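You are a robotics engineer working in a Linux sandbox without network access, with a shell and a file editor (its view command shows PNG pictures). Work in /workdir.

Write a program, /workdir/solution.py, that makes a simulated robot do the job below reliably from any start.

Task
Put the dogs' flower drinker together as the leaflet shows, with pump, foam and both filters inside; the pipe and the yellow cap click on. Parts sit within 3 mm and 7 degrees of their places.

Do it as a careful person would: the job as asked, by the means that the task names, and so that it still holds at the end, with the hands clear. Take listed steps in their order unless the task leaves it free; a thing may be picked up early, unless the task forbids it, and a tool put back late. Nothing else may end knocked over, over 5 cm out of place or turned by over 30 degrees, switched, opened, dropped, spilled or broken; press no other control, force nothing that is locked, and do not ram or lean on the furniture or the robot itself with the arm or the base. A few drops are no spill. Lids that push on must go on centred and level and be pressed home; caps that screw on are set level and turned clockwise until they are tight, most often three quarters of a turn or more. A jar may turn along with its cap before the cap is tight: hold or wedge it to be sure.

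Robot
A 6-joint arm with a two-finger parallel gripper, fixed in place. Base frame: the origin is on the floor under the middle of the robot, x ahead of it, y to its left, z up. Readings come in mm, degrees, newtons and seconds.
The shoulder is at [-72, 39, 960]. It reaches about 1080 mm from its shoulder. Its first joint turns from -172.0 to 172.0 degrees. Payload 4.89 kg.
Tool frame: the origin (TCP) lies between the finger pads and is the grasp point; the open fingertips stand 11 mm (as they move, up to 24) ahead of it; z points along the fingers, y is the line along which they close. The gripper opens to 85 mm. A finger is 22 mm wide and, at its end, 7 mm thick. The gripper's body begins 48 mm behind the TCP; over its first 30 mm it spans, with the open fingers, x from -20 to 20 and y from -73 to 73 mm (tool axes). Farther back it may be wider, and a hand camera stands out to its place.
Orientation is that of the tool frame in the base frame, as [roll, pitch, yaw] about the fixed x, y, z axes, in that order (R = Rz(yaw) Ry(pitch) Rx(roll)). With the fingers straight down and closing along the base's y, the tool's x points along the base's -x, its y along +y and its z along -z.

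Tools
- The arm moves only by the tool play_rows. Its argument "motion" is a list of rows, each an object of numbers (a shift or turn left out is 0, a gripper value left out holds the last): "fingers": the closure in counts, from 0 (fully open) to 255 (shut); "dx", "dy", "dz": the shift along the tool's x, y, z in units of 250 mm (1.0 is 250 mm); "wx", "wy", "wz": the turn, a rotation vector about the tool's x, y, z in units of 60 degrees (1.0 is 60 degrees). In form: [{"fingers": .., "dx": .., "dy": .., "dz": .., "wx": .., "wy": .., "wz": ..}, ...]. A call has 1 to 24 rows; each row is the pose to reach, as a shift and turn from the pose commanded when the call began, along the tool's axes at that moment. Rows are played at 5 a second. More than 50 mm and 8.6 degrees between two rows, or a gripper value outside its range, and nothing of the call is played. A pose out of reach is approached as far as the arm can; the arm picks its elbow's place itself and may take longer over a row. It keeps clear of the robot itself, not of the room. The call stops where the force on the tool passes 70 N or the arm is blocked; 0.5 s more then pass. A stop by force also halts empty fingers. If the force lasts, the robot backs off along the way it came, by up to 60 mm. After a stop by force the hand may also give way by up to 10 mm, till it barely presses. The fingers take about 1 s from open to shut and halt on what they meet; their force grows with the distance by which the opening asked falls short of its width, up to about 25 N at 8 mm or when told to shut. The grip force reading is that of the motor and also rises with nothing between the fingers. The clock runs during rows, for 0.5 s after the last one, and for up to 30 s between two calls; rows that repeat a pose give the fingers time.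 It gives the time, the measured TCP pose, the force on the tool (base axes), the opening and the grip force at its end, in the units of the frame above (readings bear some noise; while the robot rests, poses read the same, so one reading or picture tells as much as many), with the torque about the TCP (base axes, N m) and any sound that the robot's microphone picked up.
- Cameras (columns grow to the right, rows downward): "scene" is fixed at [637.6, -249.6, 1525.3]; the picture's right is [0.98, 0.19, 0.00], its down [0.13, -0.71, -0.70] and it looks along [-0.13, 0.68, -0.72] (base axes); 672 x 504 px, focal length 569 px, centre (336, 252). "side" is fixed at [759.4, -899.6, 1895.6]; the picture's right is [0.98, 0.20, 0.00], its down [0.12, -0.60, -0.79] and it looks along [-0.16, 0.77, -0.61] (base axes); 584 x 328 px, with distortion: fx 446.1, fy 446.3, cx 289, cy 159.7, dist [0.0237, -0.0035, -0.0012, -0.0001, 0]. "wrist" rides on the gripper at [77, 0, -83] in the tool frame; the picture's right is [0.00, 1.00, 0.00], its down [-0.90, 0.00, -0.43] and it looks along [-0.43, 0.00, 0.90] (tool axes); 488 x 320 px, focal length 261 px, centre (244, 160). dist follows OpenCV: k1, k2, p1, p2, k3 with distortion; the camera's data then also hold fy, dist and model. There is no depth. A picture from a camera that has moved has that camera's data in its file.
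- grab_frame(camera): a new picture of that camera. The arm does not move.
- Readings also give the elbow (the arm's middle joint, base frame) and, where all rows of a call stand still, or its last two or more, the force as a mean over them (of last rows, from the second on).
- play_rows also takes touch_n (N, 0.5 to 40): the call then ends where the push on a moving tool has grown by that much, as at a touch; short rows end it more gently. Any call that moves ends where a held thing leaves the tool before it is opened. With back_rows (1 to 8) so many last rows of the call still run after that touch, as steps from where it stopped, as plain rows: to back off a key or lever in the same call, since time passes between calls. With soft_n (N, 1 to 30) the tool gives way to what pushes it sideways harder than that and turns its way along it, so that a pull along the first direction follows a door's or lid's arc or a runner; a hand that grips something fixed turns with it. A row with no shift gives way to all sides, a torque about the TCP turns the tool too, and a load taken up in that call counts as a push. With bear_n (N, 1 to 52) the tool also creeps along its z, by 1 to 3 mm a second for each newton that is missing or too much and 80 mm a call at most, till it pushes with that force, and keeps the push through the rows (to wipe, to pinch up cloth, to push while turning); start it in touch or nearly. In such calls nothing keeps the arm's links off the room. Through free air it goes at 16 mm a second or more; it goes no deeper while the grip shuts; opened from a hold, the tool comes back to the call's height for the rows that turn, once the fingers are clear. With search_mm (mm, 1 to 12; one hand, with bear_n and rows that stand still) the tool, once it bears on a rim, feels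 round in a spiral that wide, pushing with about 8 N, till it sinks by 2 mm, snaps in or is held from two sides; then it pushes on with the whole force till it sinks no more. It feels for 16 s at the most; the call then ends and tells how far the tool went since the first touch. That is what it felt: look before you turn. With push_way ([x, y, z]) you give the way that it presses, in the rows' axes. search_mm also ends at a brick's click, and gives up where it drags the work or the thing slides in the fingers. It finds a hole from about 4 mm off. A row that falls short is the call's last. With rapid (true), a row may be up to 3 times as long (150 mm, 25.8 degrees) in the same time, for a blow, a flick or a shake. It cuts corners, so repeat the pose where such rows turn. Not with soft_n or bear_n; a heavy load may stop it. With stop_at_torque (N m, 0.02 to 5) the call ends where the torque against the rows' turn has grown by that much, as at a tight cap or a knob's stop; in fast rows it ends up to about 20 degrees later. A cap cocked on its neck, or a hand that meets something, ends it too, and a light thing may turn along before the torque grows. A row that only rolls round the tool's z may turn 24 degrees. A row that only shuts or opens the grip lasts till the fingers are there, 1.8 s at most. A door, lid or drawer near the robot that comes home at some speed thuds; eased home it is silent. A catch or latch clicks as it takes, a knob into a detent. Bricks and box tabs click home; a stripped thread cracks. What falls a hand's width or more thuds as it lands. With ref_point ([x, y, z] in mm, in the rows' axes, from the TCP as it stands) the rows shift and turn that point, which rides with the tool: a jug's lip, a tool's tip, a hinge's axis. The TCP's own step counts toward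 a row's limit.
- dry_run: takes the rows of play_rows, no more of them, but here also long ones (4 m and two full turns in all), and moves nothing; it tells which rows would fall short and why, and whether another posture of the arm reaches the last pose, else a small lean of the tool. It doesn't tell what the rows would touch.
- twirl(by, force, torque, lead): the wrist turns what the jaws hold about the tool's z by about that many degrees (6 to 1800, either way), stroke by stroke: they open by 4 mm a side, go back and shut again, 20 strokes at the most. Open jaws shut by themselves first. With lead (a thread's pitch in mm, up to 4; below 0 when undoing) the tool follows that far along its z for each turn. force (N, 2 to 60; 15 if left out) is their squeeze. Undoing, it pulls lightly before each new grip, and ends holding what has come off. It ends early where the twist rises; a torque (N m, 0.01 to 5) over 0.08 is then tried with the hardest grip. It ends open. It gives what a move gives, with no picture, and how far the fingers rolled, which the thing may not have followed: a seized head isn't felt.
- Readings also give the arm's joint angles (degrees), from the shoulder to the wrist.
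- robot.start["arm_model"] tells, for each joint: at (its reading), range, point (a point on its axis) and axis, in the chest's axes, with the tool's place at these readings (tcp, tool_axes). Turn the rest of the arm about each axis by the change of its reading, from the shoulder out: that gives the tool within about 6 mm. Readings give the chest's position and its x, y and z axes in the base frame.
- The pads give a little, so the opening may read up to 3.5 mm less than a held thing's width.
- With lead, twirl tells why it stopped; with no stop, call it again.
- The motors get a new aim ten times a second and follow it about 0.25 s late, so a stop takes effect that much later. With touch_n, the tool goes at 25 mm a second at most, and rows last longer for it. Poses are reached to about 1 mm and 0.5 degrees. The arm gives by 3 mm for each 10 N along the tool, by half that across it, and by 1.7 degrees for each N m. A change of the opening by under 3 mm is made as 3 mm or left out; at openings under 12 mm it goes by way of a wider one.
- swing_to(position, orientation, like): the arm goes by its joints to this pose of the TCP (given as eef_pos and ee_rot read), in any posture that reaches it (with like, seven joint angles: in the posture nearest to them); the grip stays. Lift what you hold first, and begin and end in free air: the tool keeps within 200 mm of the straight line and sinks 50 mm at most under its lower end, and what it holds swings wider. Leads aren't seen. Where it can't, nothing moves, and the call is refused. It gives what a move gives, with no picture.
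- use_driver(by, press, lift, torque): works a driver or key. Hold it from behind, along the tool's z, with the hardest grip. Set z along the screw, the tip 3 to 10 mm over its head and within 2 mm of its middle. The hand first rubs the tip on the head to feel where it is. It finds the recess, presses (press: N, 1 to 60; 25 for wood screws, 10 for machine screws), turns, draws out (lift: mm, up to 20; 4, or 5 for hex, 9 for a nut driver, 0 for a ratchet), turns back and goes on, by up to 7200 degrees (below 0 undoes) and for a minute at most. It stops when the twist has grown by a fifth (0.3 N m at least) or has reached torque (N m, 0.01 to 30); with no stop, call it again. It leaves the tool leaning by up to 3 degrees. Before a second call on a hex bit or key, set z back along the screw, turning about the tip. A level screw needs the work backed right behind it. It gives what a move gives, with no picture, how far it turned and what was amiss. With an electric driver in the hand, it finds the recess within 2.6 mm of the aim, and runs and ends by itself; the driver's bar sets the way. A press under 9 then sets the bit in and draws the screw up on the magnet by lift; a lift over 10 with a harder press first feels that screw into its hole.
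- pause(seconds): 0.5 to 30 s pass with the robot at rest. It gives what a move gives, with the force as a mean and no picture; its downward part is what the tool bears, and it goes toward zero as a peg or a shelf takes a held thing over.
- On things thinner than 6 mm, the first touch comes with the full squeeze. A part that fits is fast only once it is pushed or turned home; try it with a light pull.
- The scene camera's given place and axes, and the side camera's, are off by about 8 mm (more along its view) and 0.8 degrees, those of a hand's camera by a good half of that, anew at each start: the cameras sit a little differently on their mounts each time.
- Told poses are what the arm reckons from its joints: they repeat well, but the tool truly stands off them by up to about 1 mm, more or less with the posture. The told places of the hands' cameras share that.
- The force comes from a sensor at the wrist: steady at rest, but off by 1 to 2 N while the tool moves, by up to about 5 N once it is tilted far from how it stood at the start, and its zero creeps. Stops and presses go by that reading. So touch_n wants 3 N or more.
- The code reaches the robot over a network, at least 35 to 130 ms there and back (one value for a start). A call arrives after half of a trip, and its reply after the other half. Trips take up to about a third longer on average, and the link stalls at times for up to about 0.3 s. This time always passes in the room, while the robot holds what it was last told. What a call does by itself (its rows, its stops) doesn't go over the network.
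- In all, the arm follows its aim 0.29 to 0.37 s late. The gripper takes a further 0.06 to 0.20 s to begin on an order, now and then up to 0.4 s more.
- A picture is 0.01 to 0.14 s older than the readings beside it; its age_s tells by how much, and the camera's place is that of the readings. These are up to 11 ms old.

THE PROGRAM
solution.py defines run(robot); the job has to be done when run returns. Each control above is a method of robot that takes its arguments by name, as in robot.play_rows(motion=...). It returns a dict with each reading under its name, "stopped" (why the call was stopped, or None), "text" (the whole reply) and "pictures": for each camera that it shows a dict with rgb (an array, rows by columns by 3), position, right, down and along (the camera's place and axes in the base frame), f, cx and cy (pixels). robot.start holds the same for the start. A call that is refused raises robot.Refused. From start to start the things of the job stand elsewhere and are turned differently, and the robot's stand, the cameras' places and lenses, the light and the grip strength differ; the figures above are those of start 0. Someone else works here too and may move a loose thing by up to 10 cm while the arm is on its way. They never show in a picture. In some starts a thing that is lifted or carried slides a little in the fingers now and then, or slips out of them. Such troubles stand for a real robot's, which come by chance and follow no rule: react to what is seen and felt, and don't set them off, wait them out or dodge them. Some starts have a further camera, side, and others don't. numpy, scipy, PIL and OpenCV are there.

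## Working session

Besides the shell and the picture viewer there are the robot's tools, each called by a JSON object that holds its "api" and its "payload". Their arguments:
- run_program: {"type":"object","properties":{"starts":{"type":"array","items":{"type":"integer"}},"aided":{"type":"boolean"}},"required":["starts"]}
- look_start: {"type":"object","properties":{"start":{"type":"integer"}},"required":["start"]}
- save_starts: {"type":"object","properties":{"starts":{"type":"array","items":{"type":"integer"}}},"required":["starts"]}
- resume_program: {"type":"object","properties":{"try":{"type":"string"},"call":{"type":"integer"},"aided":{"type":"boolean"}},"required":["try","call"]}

Start 0 reads:
time_s: 0.0
eef_pos: [83.9, 561.1, 1083.3]
ee_rot: [-180.0, 0.0, 180.0]
contact_force: [0.0, 0.0, 0.0]
ft_torque: [0.0, 0.0, 0.0]
gripper_width: 85.3
grasp_force: 0.0
joint angles: [73.8, 7.8, 0.0, 90.4, 98.2, 90.0, 73.7]
elbow: [68.9, 56.9, 1380.9]
chest position: [-0.1, 0.1, 960.1]
chest axes: [[1.0, 0.0, 0.0], [0.0, 1.0, 0.0], [0.0, 0.0, 1.0]]
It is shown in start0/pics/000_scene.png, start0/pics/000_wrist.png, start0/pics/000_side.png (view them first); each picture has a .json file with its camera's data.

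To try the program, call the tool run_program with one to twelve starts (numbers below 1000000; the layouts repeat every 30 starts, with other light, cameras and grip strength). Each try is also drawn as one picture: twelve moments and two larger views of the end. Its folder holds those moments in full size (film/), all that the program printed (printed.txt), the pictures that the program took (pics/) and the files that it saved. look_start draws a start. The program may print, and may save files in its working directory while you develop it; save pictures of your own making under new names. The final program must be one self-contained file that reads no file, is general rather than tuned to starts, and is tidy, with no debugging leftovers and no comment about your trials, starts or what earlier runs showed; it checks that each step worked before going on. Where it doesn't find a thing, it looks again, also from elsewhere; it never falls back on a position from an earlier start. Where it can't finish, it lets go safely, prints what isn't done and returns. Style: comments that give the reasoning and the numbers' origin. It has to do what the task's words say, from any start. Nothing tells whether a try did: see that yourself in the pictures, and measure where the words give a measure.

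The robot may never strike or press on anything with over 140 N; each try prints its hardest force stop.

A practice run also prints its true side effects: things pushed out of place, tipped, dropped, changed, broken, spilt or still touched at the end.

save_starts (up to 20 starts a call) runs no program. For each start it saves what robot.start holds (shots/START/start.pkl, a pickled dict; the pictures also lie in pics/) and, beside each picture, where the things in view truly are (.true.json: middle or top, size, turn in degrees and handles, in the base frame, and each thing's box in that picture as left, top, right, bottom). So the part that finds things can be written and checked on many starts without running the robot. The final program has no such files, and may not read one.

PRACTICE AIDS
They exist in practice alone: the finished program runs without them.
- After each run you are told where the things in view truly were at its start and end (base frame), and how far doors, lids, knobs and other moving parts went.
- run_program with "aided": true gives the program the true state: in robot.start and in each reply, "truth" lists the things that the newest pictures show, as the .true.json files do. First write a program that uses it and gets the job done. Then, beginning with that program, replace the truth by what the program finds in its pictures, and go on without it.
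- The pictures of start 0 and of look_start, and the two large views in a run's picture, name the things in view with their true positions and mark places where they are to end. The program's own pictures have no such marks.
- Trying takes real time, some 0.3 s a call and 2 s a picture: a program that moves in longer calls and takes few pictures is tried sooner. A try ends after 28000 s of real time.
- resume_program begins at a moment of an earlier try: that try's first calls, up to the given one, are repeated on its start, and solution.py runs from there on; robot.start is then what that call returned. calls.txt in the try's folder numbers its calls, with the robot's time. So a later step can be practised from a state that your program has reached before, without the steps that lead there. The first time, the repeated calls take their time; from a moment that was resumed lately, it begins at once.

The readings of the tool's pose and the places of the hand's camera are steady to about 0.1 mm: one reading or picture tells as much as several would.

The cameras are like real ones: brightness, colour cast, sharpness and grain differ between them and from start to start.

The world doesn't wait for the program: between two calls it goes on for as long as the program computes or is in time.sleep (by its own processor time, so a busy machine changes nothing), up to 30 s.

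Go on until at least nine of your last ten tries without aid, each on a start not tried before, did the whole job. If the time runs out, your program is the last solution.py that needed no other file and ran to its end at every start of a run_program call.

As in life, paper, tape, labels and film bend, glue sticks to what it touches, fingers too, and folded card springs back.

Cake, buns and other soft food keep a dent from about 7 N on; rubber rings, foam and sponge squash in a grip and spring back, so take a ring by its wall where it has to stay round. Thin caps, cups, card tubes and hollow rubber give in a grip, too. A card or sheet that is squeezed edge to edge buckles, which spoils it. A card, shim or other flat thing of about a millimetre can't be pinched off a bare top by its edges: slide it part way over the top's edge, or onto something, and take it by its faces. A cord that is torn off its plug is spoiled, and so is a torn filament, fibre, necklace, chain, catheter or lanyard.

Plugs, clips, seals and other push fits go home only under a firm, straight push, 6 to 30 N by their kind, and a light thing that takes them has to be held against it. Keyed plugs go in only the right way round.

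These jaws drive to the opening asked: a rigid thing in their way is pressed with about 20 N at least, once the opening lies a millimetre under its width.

```bash
cd /workdir; ls -laR . | head -50; cat start0/pics/*.json; nproc; free -g; python3 -V
```

```text
.:
total 16
drwxr-xr-x  4 agent agent 4096 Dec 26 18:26 .
drwxr-xr-x 22 root  root  4096 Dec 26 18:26 ..
drwxr-xr-x  2 agent agent 4096 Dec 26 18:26 pics
drwxr-xr-x  3 agent agent 4096 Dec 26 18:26 start0

./pics:
total 8
drwxr-xr-x 2 agent agent 4096 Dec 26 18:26 .
drwxr-xr-x 4 agent agent 4096 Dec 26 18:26 ..

./start0:
total 12
drwxr-xr-x 3 agent agent 4096 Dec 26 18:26 .
drwxr-xr-x 4 agent agent 4096 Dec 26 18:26 ..
drwxr-xr-x 2 agent agent 4096 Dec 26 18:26 pics

./start0/pics:
total 1068
drwxr-xr-x 2 agent agent   4096 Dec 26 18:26 .
drwxr-xr-x 3 agent agent   4096 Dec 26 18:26 ..
-rw-r--r-- 1 agent agent    195 Jan  1  1970 000_scene.json
-rw-r--r-- 1 agent agent 494094 Jan  1  1970 000_scene.png
-rw-r--r-- 1 agent agent    276 Jan  1  1970 000_side.json
-rw-r--r-- 1 agent agent 326827 Jan  1  1970 000_side.png
-rw-r--r-- 1 agent agent    191 Jan  1  1970 000_wrist.json
-rw-r--r-- 1 agent agent 246017 Jan  1  1970 000_wrist.png
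{"position": [637.6, -249.6, 1525.3], "right": [0.9824, 0.1869, 0.0], "down": [0.1342, -0.7053, -0.6961], "along": [-0.1301, 0.6838, -0.718], "f": 568.7, "cx": 336.0, "cy": 252.0, "age_s": 0.087}{"position": [759.4, -899.6, 1895.6], "right": [0.9796, 0.2012, 0.0], "down": [0.1236, -0.6021, -0.7888], "along": [-0.1587, 0.7727, -0.6147], "f": 446.1, "cx": 289.0, "cy": 159.7, "fy": 446.3, "dist": [0.0237, -0.0035, -0.0012, -0.0001, 0], "model": "radial", "age_s": 0.092}{"position": [7.2, 560.1, 1165.9], "right": [-0.0009, 1.0, 0.0015], "down": [0.9025, 0.0002, 0.4308], "along": [0.4308, 0.0017, -0.9025], "f": 260.7, "cx": 244.0, "cy": 160.0, "age_s": 0.022}2
               total        used        free      shared  buff/cache   available
Mem:               3           0           3           0           0           3
Swap:              0           0           0
Python 3.13.15
```

View /workdir/start0/pics/000_scene.png

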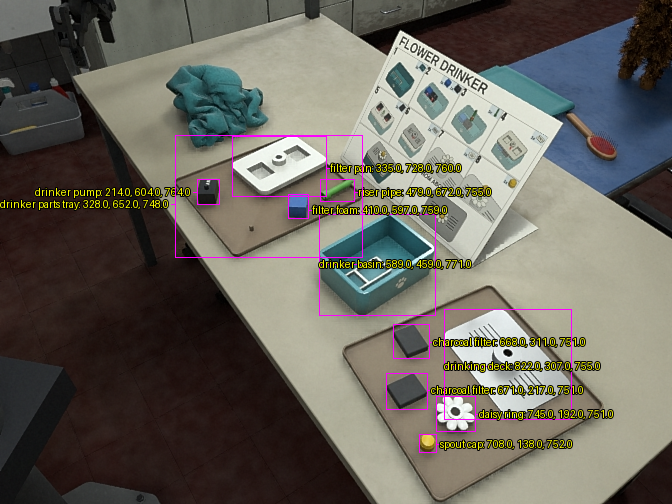

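View /workdir/start0/pics/000_wrist.png

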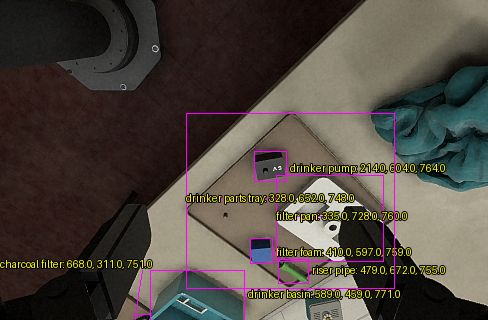

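View /workdir/start0/pics/000_side.png

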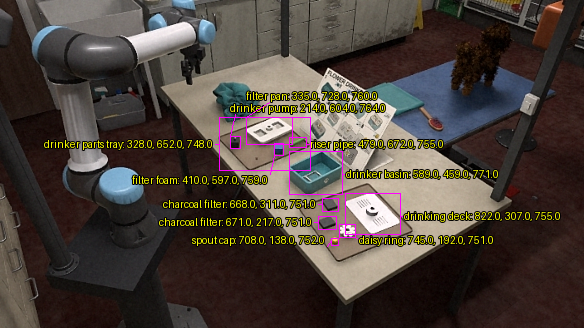

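{"api": "save_starts", "payload": {"starts": [0,1,2,3,4,5,6,7,8,9,10,11,12,13,14,15,16,17,18,19]}}

```text
shots/0: start.pkl, pics/000_scene.true.json, pics/000_wrist.true.json, pics/000_side.true.json
shots/1: start.pkl, pics/000_scene.true.json, pics/000_wrist.true.json, pics/000_side.true.json
shots/2: start.pkl, pics/000_scene.true.json, pics/000_wrist.true.json, pics/000_side.true.json
shots/3: start.pkl, pics/000_scene.true.json, pics/000_wrist.true.json, pics/000_side.true.json
shots/4: start.pkl, pics/000_scene.true.json, pics/000_wrist.true.json, pics/000_side.true.json
shots/5: start.pkl, pics/000_scene.true.json, pics/000_wrist.true.json, pics/000_side.true.json
shots/6: start.pkl, pics/000_scene.true.json, pics/000_wrist.true.json, pics/000_side.true.json
shots/7: start.pkl, pics/000_scene.true.json, pics/000_wrist.true.json, pics/000_side.true.json
shots/8: start.pkl, pics/000_scene.true.json, pics/000_wrist.true.json, pics/000_side.true.json
shots/9: start.pkl, pics/000_scene.true.json, pics/000_wrist.true.json, pics/000_side.true.json
shots/10: start.pkl, pics/000_scene.true.json, pics/000_wrist.true.json, pics/000_side.true.json
shots/11: start.pkl, pics/000_scene.true.json, pics/000_wrist.true.json, pics/000_side.true.json
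shots/12: start.pkl, pics/000_scene.true.json, pics/000_wrist.true.json, pics/000_side.true.json
shots/13: start.pkl, pics/000_scene.true.json, pics/000_wrist.true.json, pics/000_side.true.json
shots/14: start.pkl, pics/000_scene.true.json, pics/000_wrist.true.json, pics/000_side.true.json
shots/15: start.pkl, pics/000_scene.true.json, pics/000_wrist.true.json, pics/000_side.true.json
shots/16: start.pkl, pics/000_scene.true.json, pics/000_wrist.true.json, pics/000_side.true.json
shots/17: start.pkl, pics/000_scene.true.json, pics/000_wrist.true.json, pics/000_side.true.json
shots/18: start.pkl, pics/000_scene.true.json, pics/000_wrist.true.json, pics/000_side.true.json
shots/19: start.pkl, pics/000_scene.true.json, pics/000_wrist.true.json, pics/000_side.true.json
```

```bash
cd /workdir; ls -R shots/0; cat shots/0/pics/000_scene.true.json; echo; python3 -c "
import pickle
s=pickle.load(open('shots/0/start.pkl','rb'))
for k,v in s.items():
    if k=='pictures':
        for c,p in v.items(): print(c,{a:(b if a!='rgb' else b.shape) for a,b in p.items()})
    else: print(k,v)
"; pip list 2>/dev/null
```

```text
shots/0:
pics
start.pkl

shots/0/pics:
000_scene.json
000_scene.png
000_scene.true.json
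000_side.json
000_side.png
000_side.true.json
000_wrist.json
000_wrist.png
000_wrist.true.json
{"time_s": 0.0, "things": [{"name": "drinker basin", "centre": [589.0, 459.0, 771.0], "size": [180.0, 130.0, 62.0], "yaw": 49.0, "tilt": 0, "foot_top_z": [740.0, 802.0], "box": [319, 214, 435, 315]}, {"name": "drinker pump", "centre": [214.0, 604.0, 764.0], "size": [48.0, 36.0, 40.0], "yaw": -78.0, "tilt": 0, "foot_top_z": [744.0, 784.0], "box": [197, 179, 219, 204]}, {"name": "filter foam", "centre": [410.0, 597.0, 759.0], "size": [40.0, 36.0, 30.0], "yaw": 98.0, "tilt": 0, "foot_top_z": [744.0, 774.0], "box": [288, 194, 308, 218]}, {"name": "filter pan", "centre": [335.0, 728.0, 760.0], "size": [180.0, 130.0, 33.0], "yaw": 51.0, "tilt": 0, "foot_top_z": [744.0, 777.0], "box": [232, 136, 326, 196]}, {"name": "charcoal filter", "centre": [668.0, 311.0, 751.0], "size": [40.0, 50.0, 14.0], "yaw": -145.0, "tilt": 0, "foot_top_z": [744.0, 758.0], "box": [393, 324, 429, 358]}, {"name": "charcoal filter", "centre": [671.0, 217.0, 751.0], "size": [40.0, 50.0, 14.0], "yaw": -52.0, "tilt": 0, "foot_top_z": [744.0, 758.0], "box": [386, 373, 427, 409]}, {"name": "drinking deck", "centre": [822.0, 307.0, 755.0], "size": [180.0, 130.0, 22.0], "yaw": -52.0, "tilt": 0, "foot_top_z": [744.0, 766.0], "box": [444, 309, 571, 419]}, {"name": "daisy ring", "centre": [745.0, 192.0, 751.0], "size": [58.0, 58.0, 14.0], "yaw": -146.0, "tilt": 0, "foot_top_z": [744.0, 758.0], "box": [436, 396, 475, 431]}, {"name": "riser pipe", "centre": [479.0, 672.0, 755.0], "size": [21.0, 21.0, 80.0], "yaw": -46.0, "tilt": 88, "foot_top_z": [740.0, 771.0], "box": [320, 179, 354, 201]}, {"name": "spout cap", "centre": [708.0, 138.0, 752.0], "size": [23.0, 23.0, 17.0], "yaw": -75.0, "tilt": 0, "foot_top_z": [744.0, 761.0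], "box": [419, 434, 436, 452]}, {"name": "drinker parts tray", "centre": [328.0, 652.0, 748.0], "size": [280.0, 310.0, 16.0], "yaw": -44.0, "tilt": 0, "foot_top_z": [740.0, 756.0], "box": [175, 135, 362, 257]}]}
stopped None
text time_s: 0.0
eef_pos: [83.9, 561.1, 1083.3]
ee_rot: [-180.0, 0.0, 180.0]
contact_force: [0.0, 0.0, 0.0]
ft_torque: [0.0, 0.0, 0.0]
gripper_width: 85.3
grasp_force: 0.0
joint angles: [73.8, 7.8, 0.0, 90.4, 98.2, 90.0, 73.7]
elbow: [68.9, 56.9, 1380.9]
chest position: [-0.1, 0.1, 960.1]
chest axes: [[1.0, 0.0, 0.0], [0.0, 1.0, 0.0], [0.0, 0.0, 1.0]]
time_s 0.0
eef_pos [83.9, 561.1, 1083.3]
ee_rot [-180.0, 0.0, 180.0]
contact_force [0.0, 0.0, 0.0]
ft_torque [0.0, 0.0, 0.0]
gripper_width 85.3
grasp_force 0.0
joint angles [73.8, 7.8, 0.0, 90.4, 98.2, 90.0, 73.7]
elbow [68.9, 56.9, 1380.9]
chest position [-0.1, 0.1, 960.1]
chest axes [[1.0, 0.0, 0.0], [0.0, 1.0, 0.0], [0.0, 0.0, 1.0]]
scene {'position': array([ 637.6, -249.6, 1525.3]), 'right': array([0.9824, 0.1869, 0.    ]), 'down': array([ 0.1342, -0.7053, -0.6961]), 'along': array([-0.1301,  0.6838, -0.718 ]), 'f': 568.7, 'cx': 336.0, 'cy': 252.0, 'age_s': 0.087, 'rgb': (504, 672, 3)}
wrist {'position': array([   7.2,  560.1, 1165.9]), 'right': array([-9.0e-04,  1.0e+00,  1.5e-03]), 'down': array([9.025e-01, 2.000e-04, 4.308e-01]), 'along': array([ 0.4308,  0.0017, -0.9025]), 'f': 260.7, 'cx': 244.0, 'cy': 160.0, 'age_s': 0.022, 'rgb': (320, 488, 3)}
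side {'position': array([ 759.4, -899.6, 1895.6]), 'right': array([0.9796, 0.2012, 0.    ]), 'down': array([ 0.1236, -0.6021, -0.7888]), 'along': array([-0.1587,  0.7727, -0.6147]), 'f': 446.1, 'cx': 289.0, 'cy': 159.7, 'fy': 446.3, 'dist': array([ 0.0237, -0.0035, -0.0012, -0.0001,  0.    ]), 'model': 'radial', 'age_s': 0.092, 'rgb': (328, 584, 3)}
arm_model {'at': [73.76, 7.77, 0.0, 90.42, 98.21, 90.0, 73.74], 'range': [[-170.0, 170.0], [-95.0, 112.0], [0.0, 0.0], [2.0, 164.0], [-66.0, 273.0], [-170.0, 170.0], [-175.0, 175.0]], 'point': [[60.0, 0.0, 0.0], [-72.5, 38.6, 0.0], [-72.5, 38.6, 0.0], [69.3, 57.1, 421.1], [177.9, 429.6, 365.3], [55.9, 465.1, 365.3], [83.9, 561.2, 265.3]], 'axis': [[0.0, 0.0, 1.0], [-0.9601, 0.2797, 0.0], [0.0, 0.0, 0.0], [-0.9601, 0.2797, 0.0], [0.9601, -0.2797, 0.0], [-0.2797, -0.9601, -0.0004], [0.0, 0.0004, -1.0]], 'slides': [False, False, False, False, False, False, False], 'tcp': [83.9, 561.2, 123.2], 'tool_axes': [[-1.0, -0.0004, 0.0], [-0.0004, 1.0, 0.0004], [0.0, 0.0004, -1.0]]}
```

{"api": "save_starts", "payload": {"starts": [20,21,22,23,24,25,26,27,28,29]}}

```text
shots/20: start.pkl, pics/000_scene.true.json, pics/000_wrist.true.json, pics/000_side.true.json
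shots/21: start.pkl, pics/000_scene.true.json, pics/000_wrist.true.json, pics/000_side.true.json
shots/22: start.pkl, pics/000_scene.true.json, pics/000_wrist.true.json, pics/000_side.true.json
shots/23: start.pkl, pics/000_scene.true.json, pics/000_wrist.true.json, pics/000_side.true.json
shots/24: start.pkl, pics/000_scene.true.json, pics/000_wrist.true.json, pics/000_side.true.json
shots/25: start.pkl, pics/000_scene.true.json, pics/000_wrist.true.json, pics/000_side.true.json
shots/26: start.pkl, pics/000_scene.true.json, pics/000_wrist.true.json, pics/000_side.true.json
shots/27: start.pkl, pics/000_scene.true.json, pics/000_wrist.true.json, pics/000_side.true.json
shots/28: start.pkl, pics/000_scene.true.json, pics/000_wrist.true.json, pics/000_side.true.json
shots/29: start.pkl, pics/000_scene.true.json, pics/000_wrist.true.json, pics/000_side.true.json
```

```bash
cd /workdir; mkdir -p v; python3 -c "
import cv2,numpy as np
for k in range(5):
    ims=[cv2.imread(f'shots/{i}/pics/000_scene.png') for i in range(k*6,k*6+6)]
    print([im.shape for im in ims])
    ims=[cv2.resize(im,(672,504)) for im in ims]
    for j,im in enumerate(ims): cv2.putText(im,str(k*6+j),(10,30),0,1,(0,255,255),2)
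    cv2.imwrite(f'v/m{k}.png',np.vstack([np.hstack(ims[:3]),np.hstack(ims[3:])]))
im=cv2.imread('shots/0/pics/000_scene.png')
cv2.imwrite('v/a.png',cv2.resize(im[20:280,330:580],None,fx=5,fy=5,interpolation=cv2.INTER_CUBIC))
"; python3 -c "
import cv2,scipy,numpy;print(cv2.__version__,scipy.__version__,numpy.__version__)"; which gcc g++ cc
```

```text
[(504, 672, 3), (504, 672, 3), (504, 672, 3), (504, 672, 3), (504, 672, 3), (504, 672, 3)]
[(504, 672, 3), (504, 672, 3), (504, 672, 3), (504, 672, 3), (504, 672, 3), (504, 672, 3)]
[(504, 672, 3), (504, 672, 3), (504, 672, 3), (504, 672, 3), (504, 672, 3), (504, 672, 3)]
[(504, 672, 3), (504, 672, 3), (504, 672, 3), (504, 672, 3), (504, 672, 3), (504, 672, 3)]
[(504, 672, 3), (504, 672, 3), (504, 672, 3), (504, 672, 3), (504, 672, 3), (504, 672, 3)]
4.12.0 1.16.1 2.3.5which: no gcc in (/usr/local/sbin:/usr/local/bin:/usr/sbin:/usr/bin:/sbin:/bin)
which: no g++ in (/usr/local/sbin:/usr/local/bin:/usr/sbin:/usr/bin:/sbin:/bin)
which: no cc in (/usr/local/sbin:/usr/local/bin:/usr/sbin:/usr/bin:/sbin:/bin)
```

View /workdir/v/a.png

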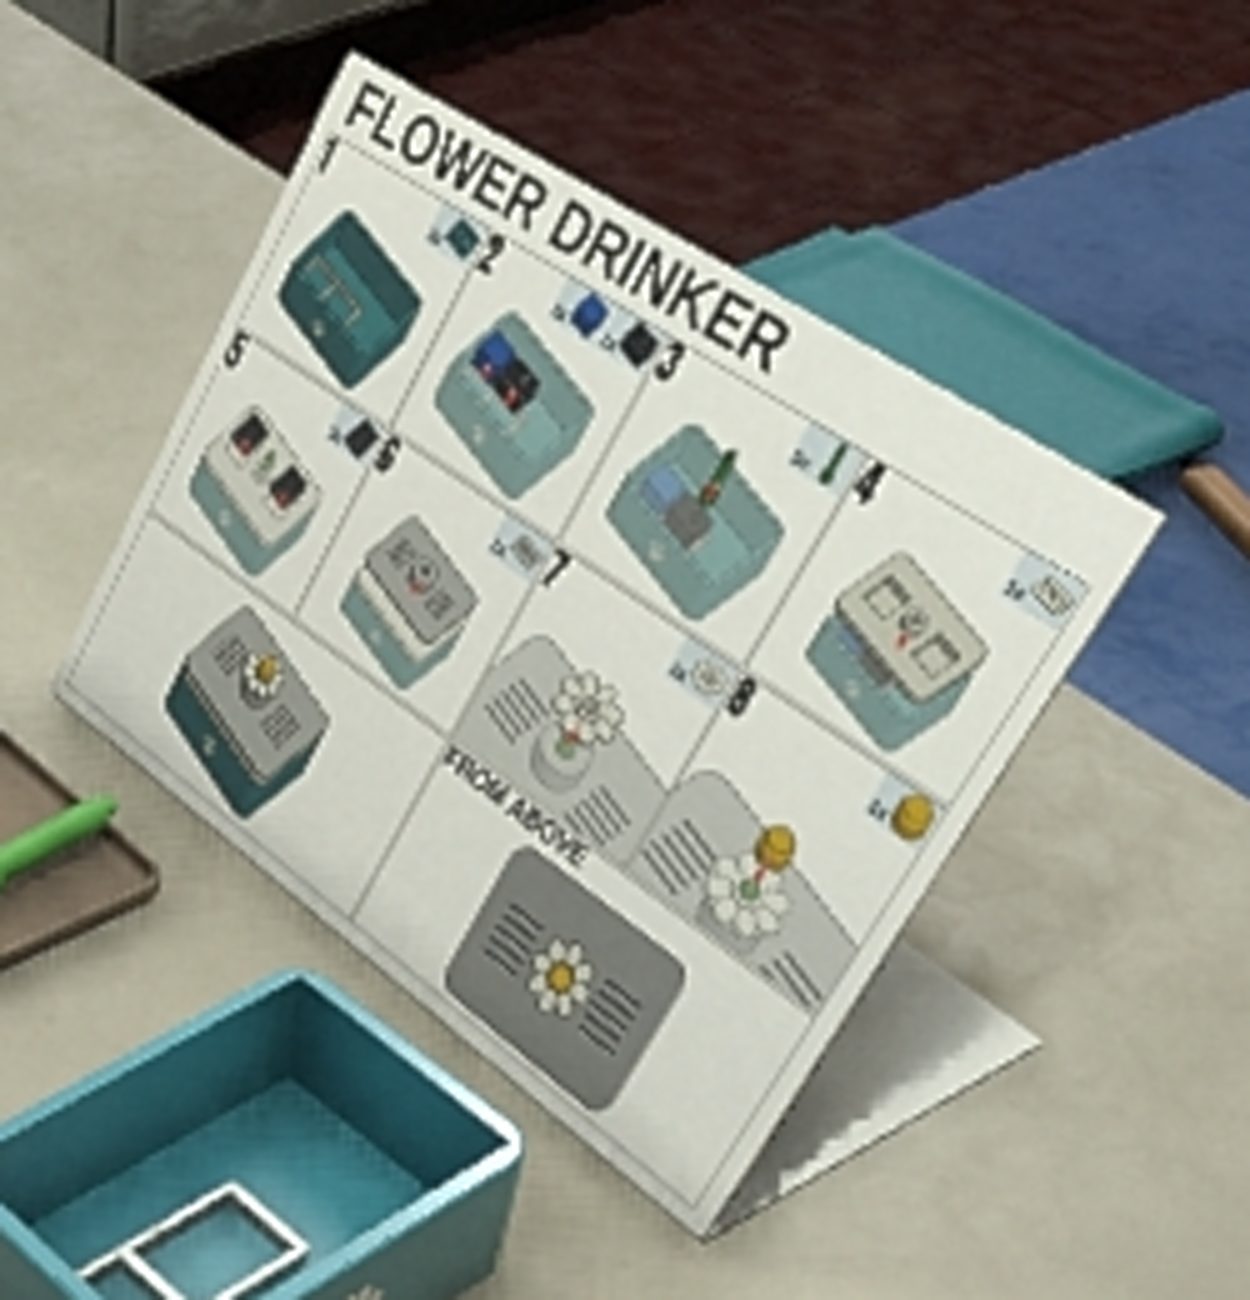

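View /workdir/v/m0.png

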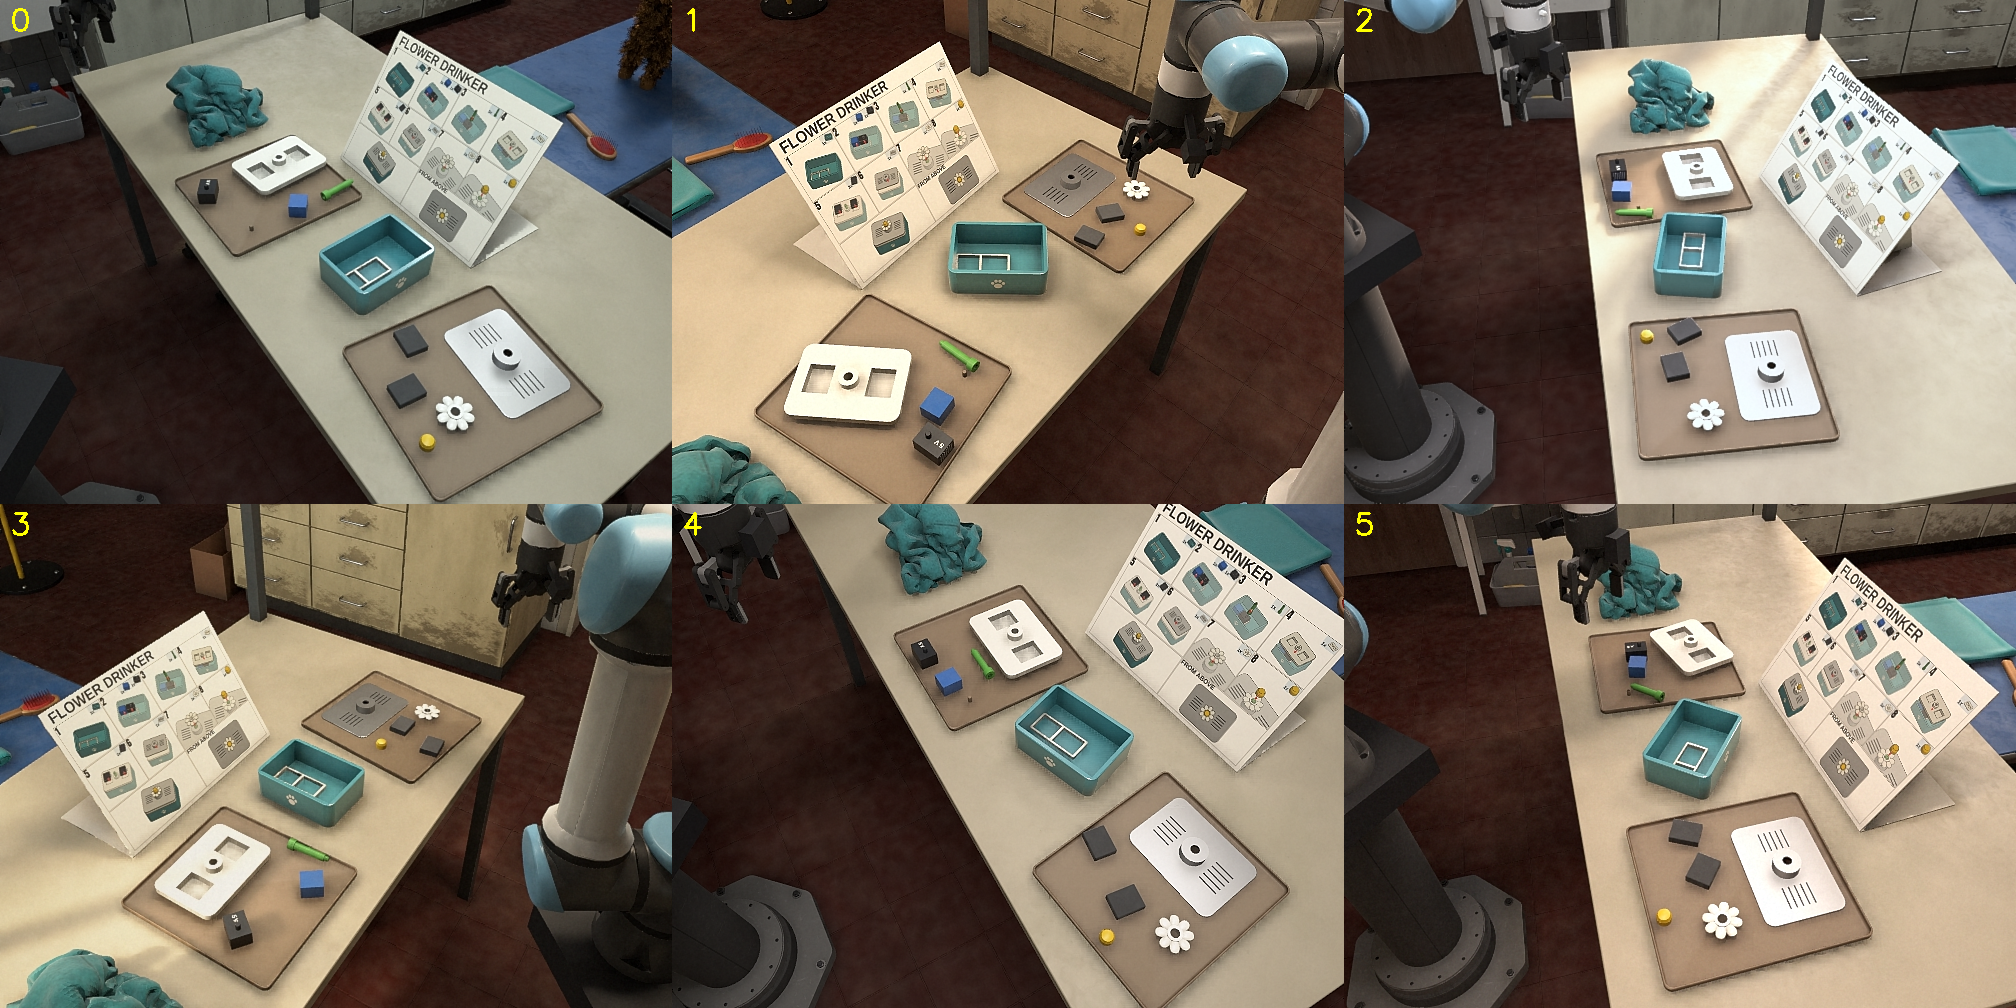

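View /workdir/v/m1.png

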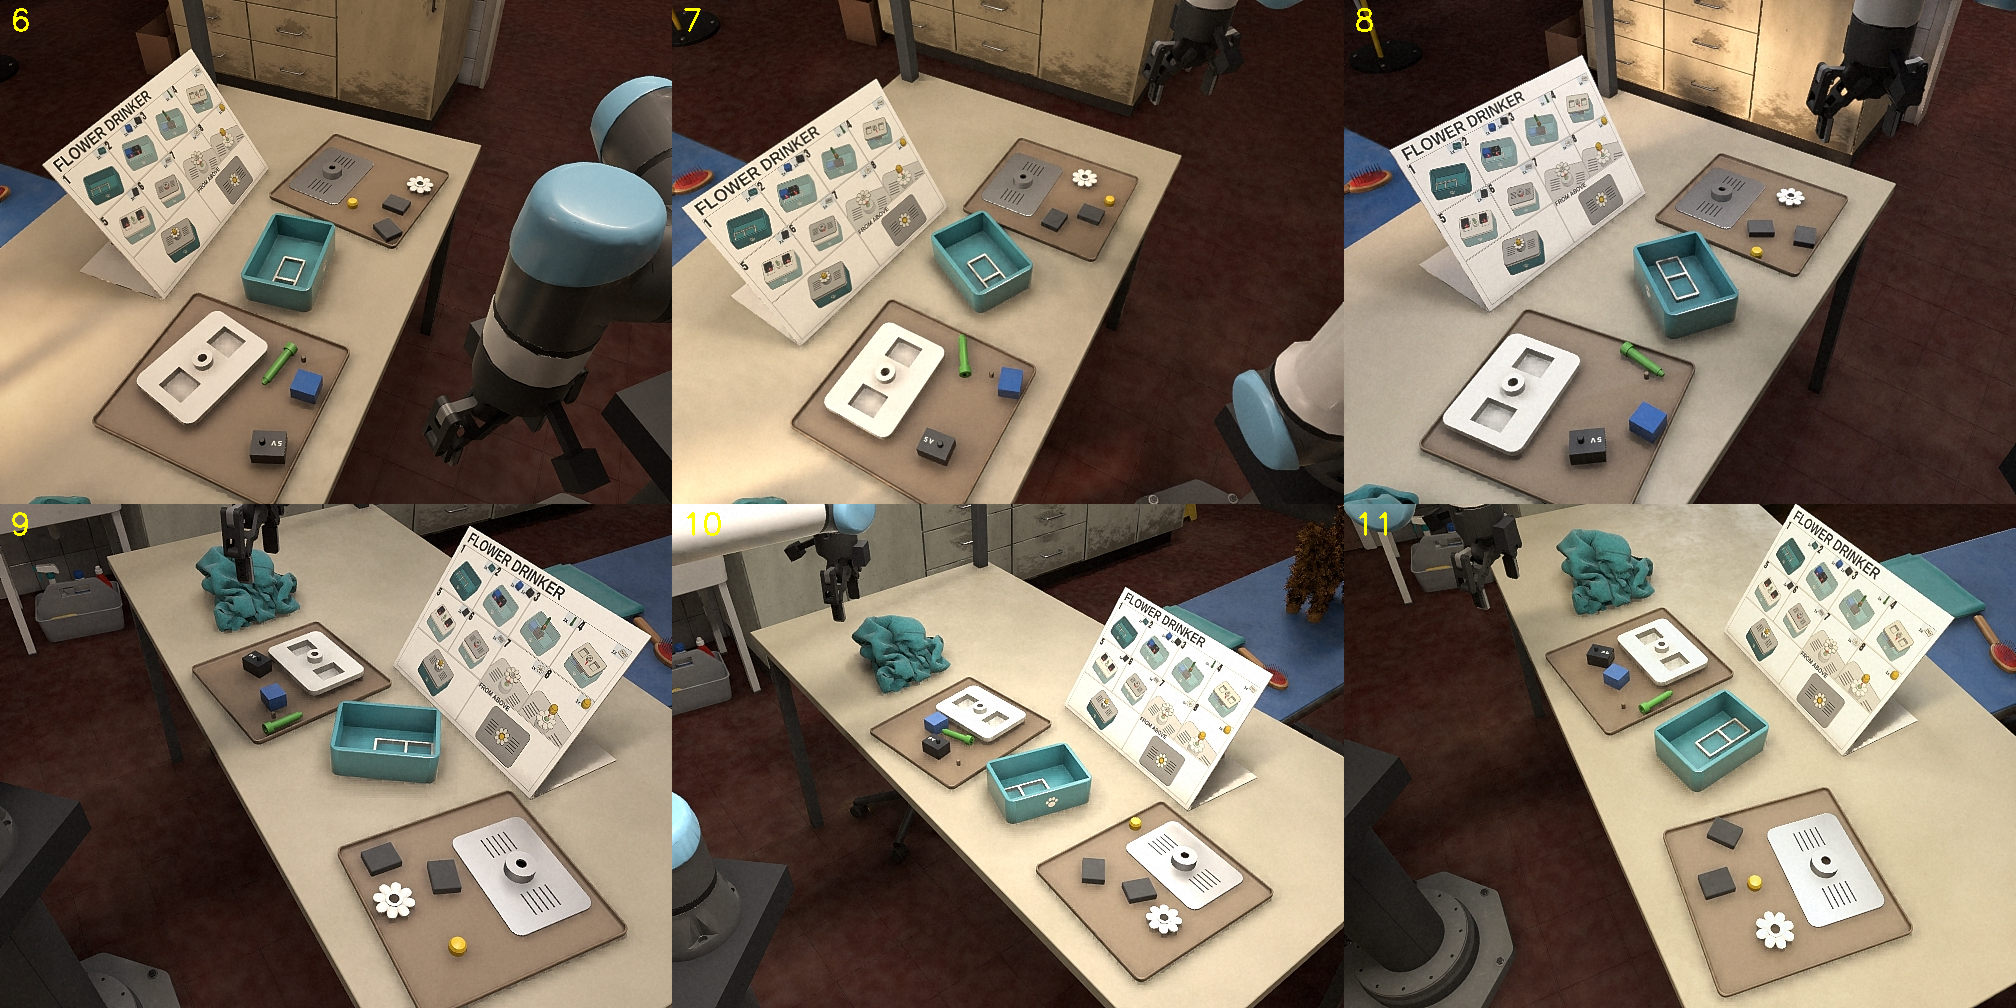

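View /workdir/v/m2.png

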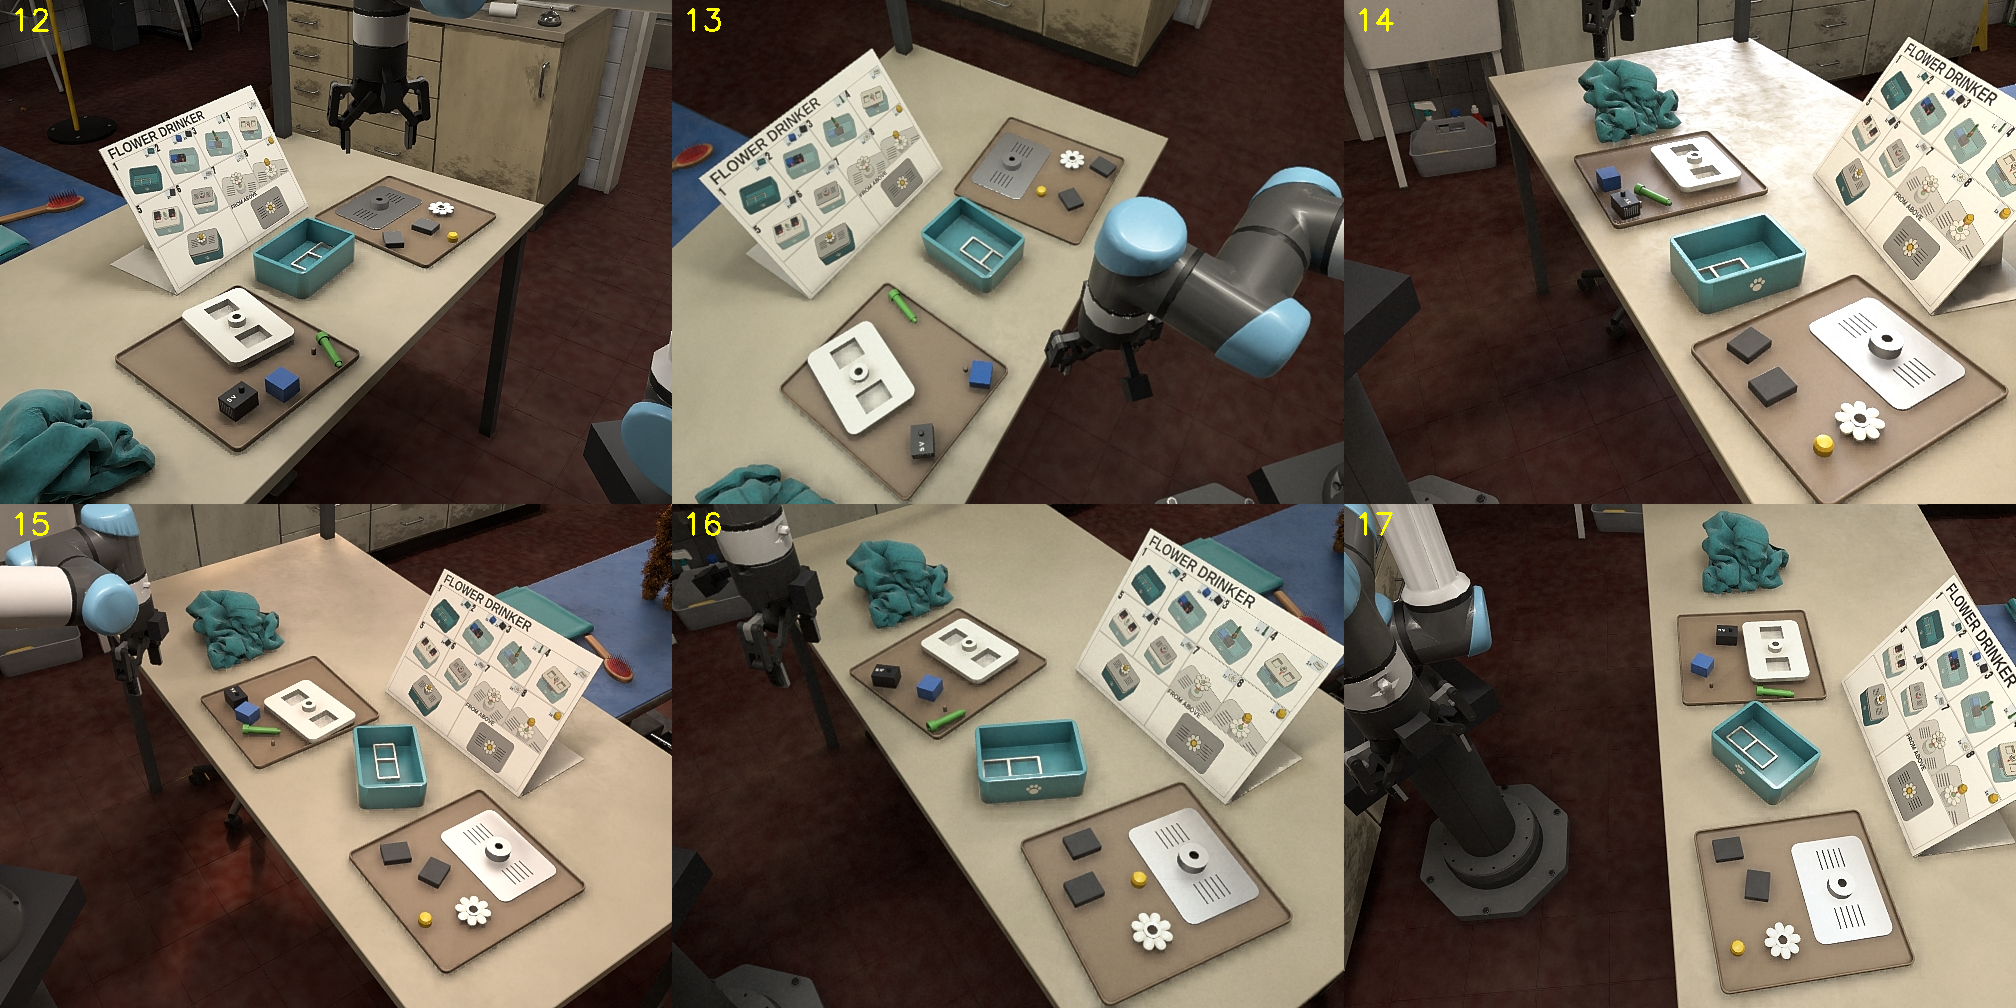

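```bash
cd /workdir; python3 -c "
import json,pickle,numpy as np
for i in range(30):
    s=pickle.load(open(f'shots/{i}/start.pkl','rb'))
    T={}
    for c in s['pictures']:
        for t in json.load(open(f'shots/{i}/pics/000_{c}.true.json'))['things']:
            T[(t['name'],tuple(t['centre']))]=t
    print(i,list(s['pictures']),s['eef_pos'],s['ee_rot'],s['chest position'],s['joint angles'], s['pictures']['scene']['position'], round(s['pictures']['scene']['f']), s['pictures']['wrist']['f'],s['pictures']['wrist']['rgb'].shape, [k for k in ('dist',) if k in s['pictures']['wrist']], [k for k in ('dist',) if k in s['pictures']['scene']])
    print('    ',' | '.join('%s %d %d %d y%d%s'%(t['name'].split()[-1],*t['centre'],t['yaw'],(' t%d'%t['tilt'] if t['tilt'] else '')) for t in T.values()))
"

```

```text
0 ['scene', 'wrist', 'side'] [83.9, 561.1, 1083.3] [-180.0, 0.0, 180.0] [-0.1, 0.1, 960.1] [73.8, 7.8, 0.0, 90.4, 98.2, 90.0, 73.7] [ 637.6 -249.6 1525.3] 569 260.7 (320, 488, 3) [] []
     basin 589 459 771 y49 | pump 214 604 764 y-78 | foam 410 597 759 y98 | pan 335 728 760 y51 | filter 668 311 751 y-145 | filter 671 217 751 y-52 | deck 822 307 755 y-52 | ring 745 192 751 y-146 | pipe 479 672 755 y-46 t88 | cap 708 138 752 y-75 | tray 328 652 748 y-44
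1 ['scene', 'wrist', 'side'] [586.2, 163.0, 1021.5] [-179.9, 0.1, 180.0] [0.1, -0.0, 960.1] [3.1, 8.1, 0.0, 99.3, 107.4, 90.1, 3.1] [ -97.2  459.9 1603.9] 598 260.7 (320, 488, 3) [] []
     basin 647 409 771 y-95 | pump 294 528 764 y51 | foam 354 522 759 y-35 | pan 406 662 760 y-98 | filter 709 225 751 y144 | filter 774 171 751 y-169 | deck 876 239 755 y-46 | ring 841 101 751 y-46 | pipe 452 490 753 y46 t93 | cap 723 119 752 y-109 | tray 821 187 746 y-46
2 ['scene', 'wrist', 'side'] [348.3, 337.8, 1041.8] [180.0, 0.0, 180.0] [0.0, 0.0, 960.0] [31.9, -7.6, 0.0, 112.0, 104.4, 90.0, 31.9] [1199.1 -434.4 1657.2] 692 260.7 (320, 488, 3) [] []
     basin 629 411 771 y-60 | pump 319 566 764 y135 | foam 379 507 759 y33 | pan 471 662 760 y-42 | filter 724 253 751 y-24 | filter 757 178 751 y50 | deck 893 262 755 y-48 | ring 854 126 751 y-48 | pipe 442 469 753 y-151 t93 | cap 677 205 752 y-166 | tray 430 618 748 y-42
3 ['scene', 'wrist', 'side'] [589.7, -5.1, 1065.7] [-180.0, 0.0, -180.0] [-0.1, 0.1, 960.1] [-15.2, 3.8, 0.0, 97.5, 101.3, 90.0, -15.3] [-444.   602.6 1700.8] 692 260.7 (320, 488, 3) [] []
     basin 555 416 771 y-138 | pump 248 602 764 y-171 | foam 312 466 759 y-99 | pan 385 626 760 y-45 | filter 712 177 751 y-136 | filter 628 137 751 y51 | deck 796 240 755 y-53 | ring 745 108 751 y-53 | pipe 393 455 753 y-129 t93 | cap 660 241 752 y-16 | tray 736 195 746 y-53
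4 ['scene', 'wrist', 'side'] [265.3, 354.9, 1074.5] [180.0, 0.1, -179.9] [-0.1, 0.1, 960.1] [40.9, -13.7, 0.0, 112.0, 98.3, 90.0, 40.8] [ 786.7 -158.1 1647.3] 591 260.7 (320, 488, 3) [] []
     basin 731 441 771 y-25 | pump 400 567 764 y-45 | foam 470 513 759 y47 | pan 562 661 760 y-45 | filter 818 265 751 y-142 | filter 877 178 751 y128 | deck 969 290 755 y-37 | ring 957 149 751 y-37 | pipe 514 583 753 y134 t93 | cap 859 117 752 y73
5 ['scene', 'wrist', 'side'] [398.1, 358.0, 1041.5] [180.0, 0.0, 180.0] [0.0, -0.0, 960.0] [30.8, -0.6, 0.0, 105.6, 105.0, 90.0, 30.8] [ 892.3 -237.6 1496.3] 550 260.7 (320, 488, 3) [] []
     basin 552 394 771 y96 | pump 285 604 764 y38 | foam 320 558 759 y117 | pan 380 689 760 y150 | filter 630 230 751 y-73 | filter 690 181 751 y-175 | deck 797 255 755 y-45 | ring 754 121 751 y-114 | pipe 376 505 753 y177 t93 | cap 677 83 752 y96 | tray 351 612 748 y-48
6 ['scene', 'wrist', 'side'] [101.2, 429.2, 1013.2] [180.0, 0.0, -180.0] [0.1, -0.0, 960.1] [66.4, -8.4, 0.0, 117.0, 108.6, 90.0, 66.4] [ -78.   662.2 1516.4] 542 260.7 (320, 488, 3) [] []
     basin 613 483 771 y-37 | pump 285 622 764 y67 | foam 358 540 759 y50 | pan 457 680 760 y122 | filter 641 270 751 y-80 | filter 705 219 751 y-53 | deck 858 307 755 y-53 | ring 744 143 751 y-115 | pipe 416 569 753 y126 t93 | cap 743 304 752 y-123
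7 ['scene', 'wrist', 'side'] [560.2, 72.0, 1094.1] [-180.0, -0.1, 179.9] [-0.2, 0.1, 960.1] [-7.2, -0.2, 0.0, 97.3, 97.1, 90.0, -7.1] [ -76.2  582.5 1573.5] 544 260.7 (320, 488, 3) [] []
     basin 572 410 771 y17 | pump 245 572 764 y-128 | foam 313 432 759 y-27 | pan 385 626 760 y-45 | filter 649 227 751 y41 | filter 642 147 751 y-45 | deck 782 254 755 y-45 | ring 750 116 751 y-45 | pipe 392 492 753 y-10 t93 | cap 667 91 752 y-136 | tray 729 201 746 y-45
8 ['scene', 'wrist', 'side'] [478.3, 283.0, 1103.2] [180.0, 0.1, -180.0] [0.2, -0.1, 960.1] [18.7, -0.5, 0.0, 96.3, 95.9, 90.0, 18.7] [-169.6  669.4 1519. ] 616 260.7 (320, 488, 3) [] []
     basin 567 489 771 y-170 | pump 295 683 764 y85 | foam 315 596 759 y46 | pan 410 779 760 y145 | filter 703 303 751 y169 | filter 663 227 751 y64 | deck 824 350 755 y-43 | ring 786 212 751 y-26 | pipe 429 584 753 y-141 t93 | cap 637 333 752 y-131
9 ['scene', 'wrist', 'side'] [385.6, 373.4, 1102.2] [-180.0, 0.0, -180.0] [-0.1, 0.2, 960.0] [33.2, -1.7, 0.0, 97.7, 96.0, 90.0, 33.2] [ 728.6 -345.7 1484.8] 616 260.7 (320, 488, 3) [] []
     basin 567 423 771 y-171 | pump 259 584 764 y-25 | foam 330 494 759 y137 | pan 368 629 760 y-39 | filter 618 193 751 y-50 | filter 711 189 751 y-158 | deck 813 232 755 y-50 | ring 652 128 751 y142 | pipe 371 441 753 y54 t93 | cap 747 86 752 y-66 | tray 330 582 748 y-39
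10 ['scene', 'wrist', 'side'] [183.0, 532.4, 1082.7] [180.0, 0.0, -180.0] [-0.1, -0.0, 960.0] [62.8, 5.7, 0.0, 92.8, 98.5, 90.0, 62.8] [ 642.6 -608.  1673.7] 692 260.7 (320, 488, 3) [] []Traceback (most recent call last):
  File "<string>", line 10, in <module>
    print('    ',' | '.join('%s %d %d %d y%d%s'%(t['name'].split()[-1],*t['centre'],t['yaw'],(' t%d'%t['tilt'] if t['tilt'] else '')) for t in T.values()))
                 ~~~~~~~~~~^^^^^^^^^^^^^^^^^^^^^^^^^^^^^^^^^^^^^^^^^^^^^^^^^^^^^^^^^^^^^^^^^^^^^^^^^^^^^^^^^^^^^^^^^^^^^^^^^^^^^^^^^^^^^^^^^^^^^^^^^^^^^^^
  File "<string>", line 10, in <genexpr>
    print('    ',' | '.join('%s %d %d %d y%d%s'%(t['name'].split()[-1],*t['centre'],t['yaw'],(' t%d'%t['tilt'] if t['tilt'] else '')) for t in T.values()))
                                                                                    ~^^^^^^^
KeyError: 'yaw'
```

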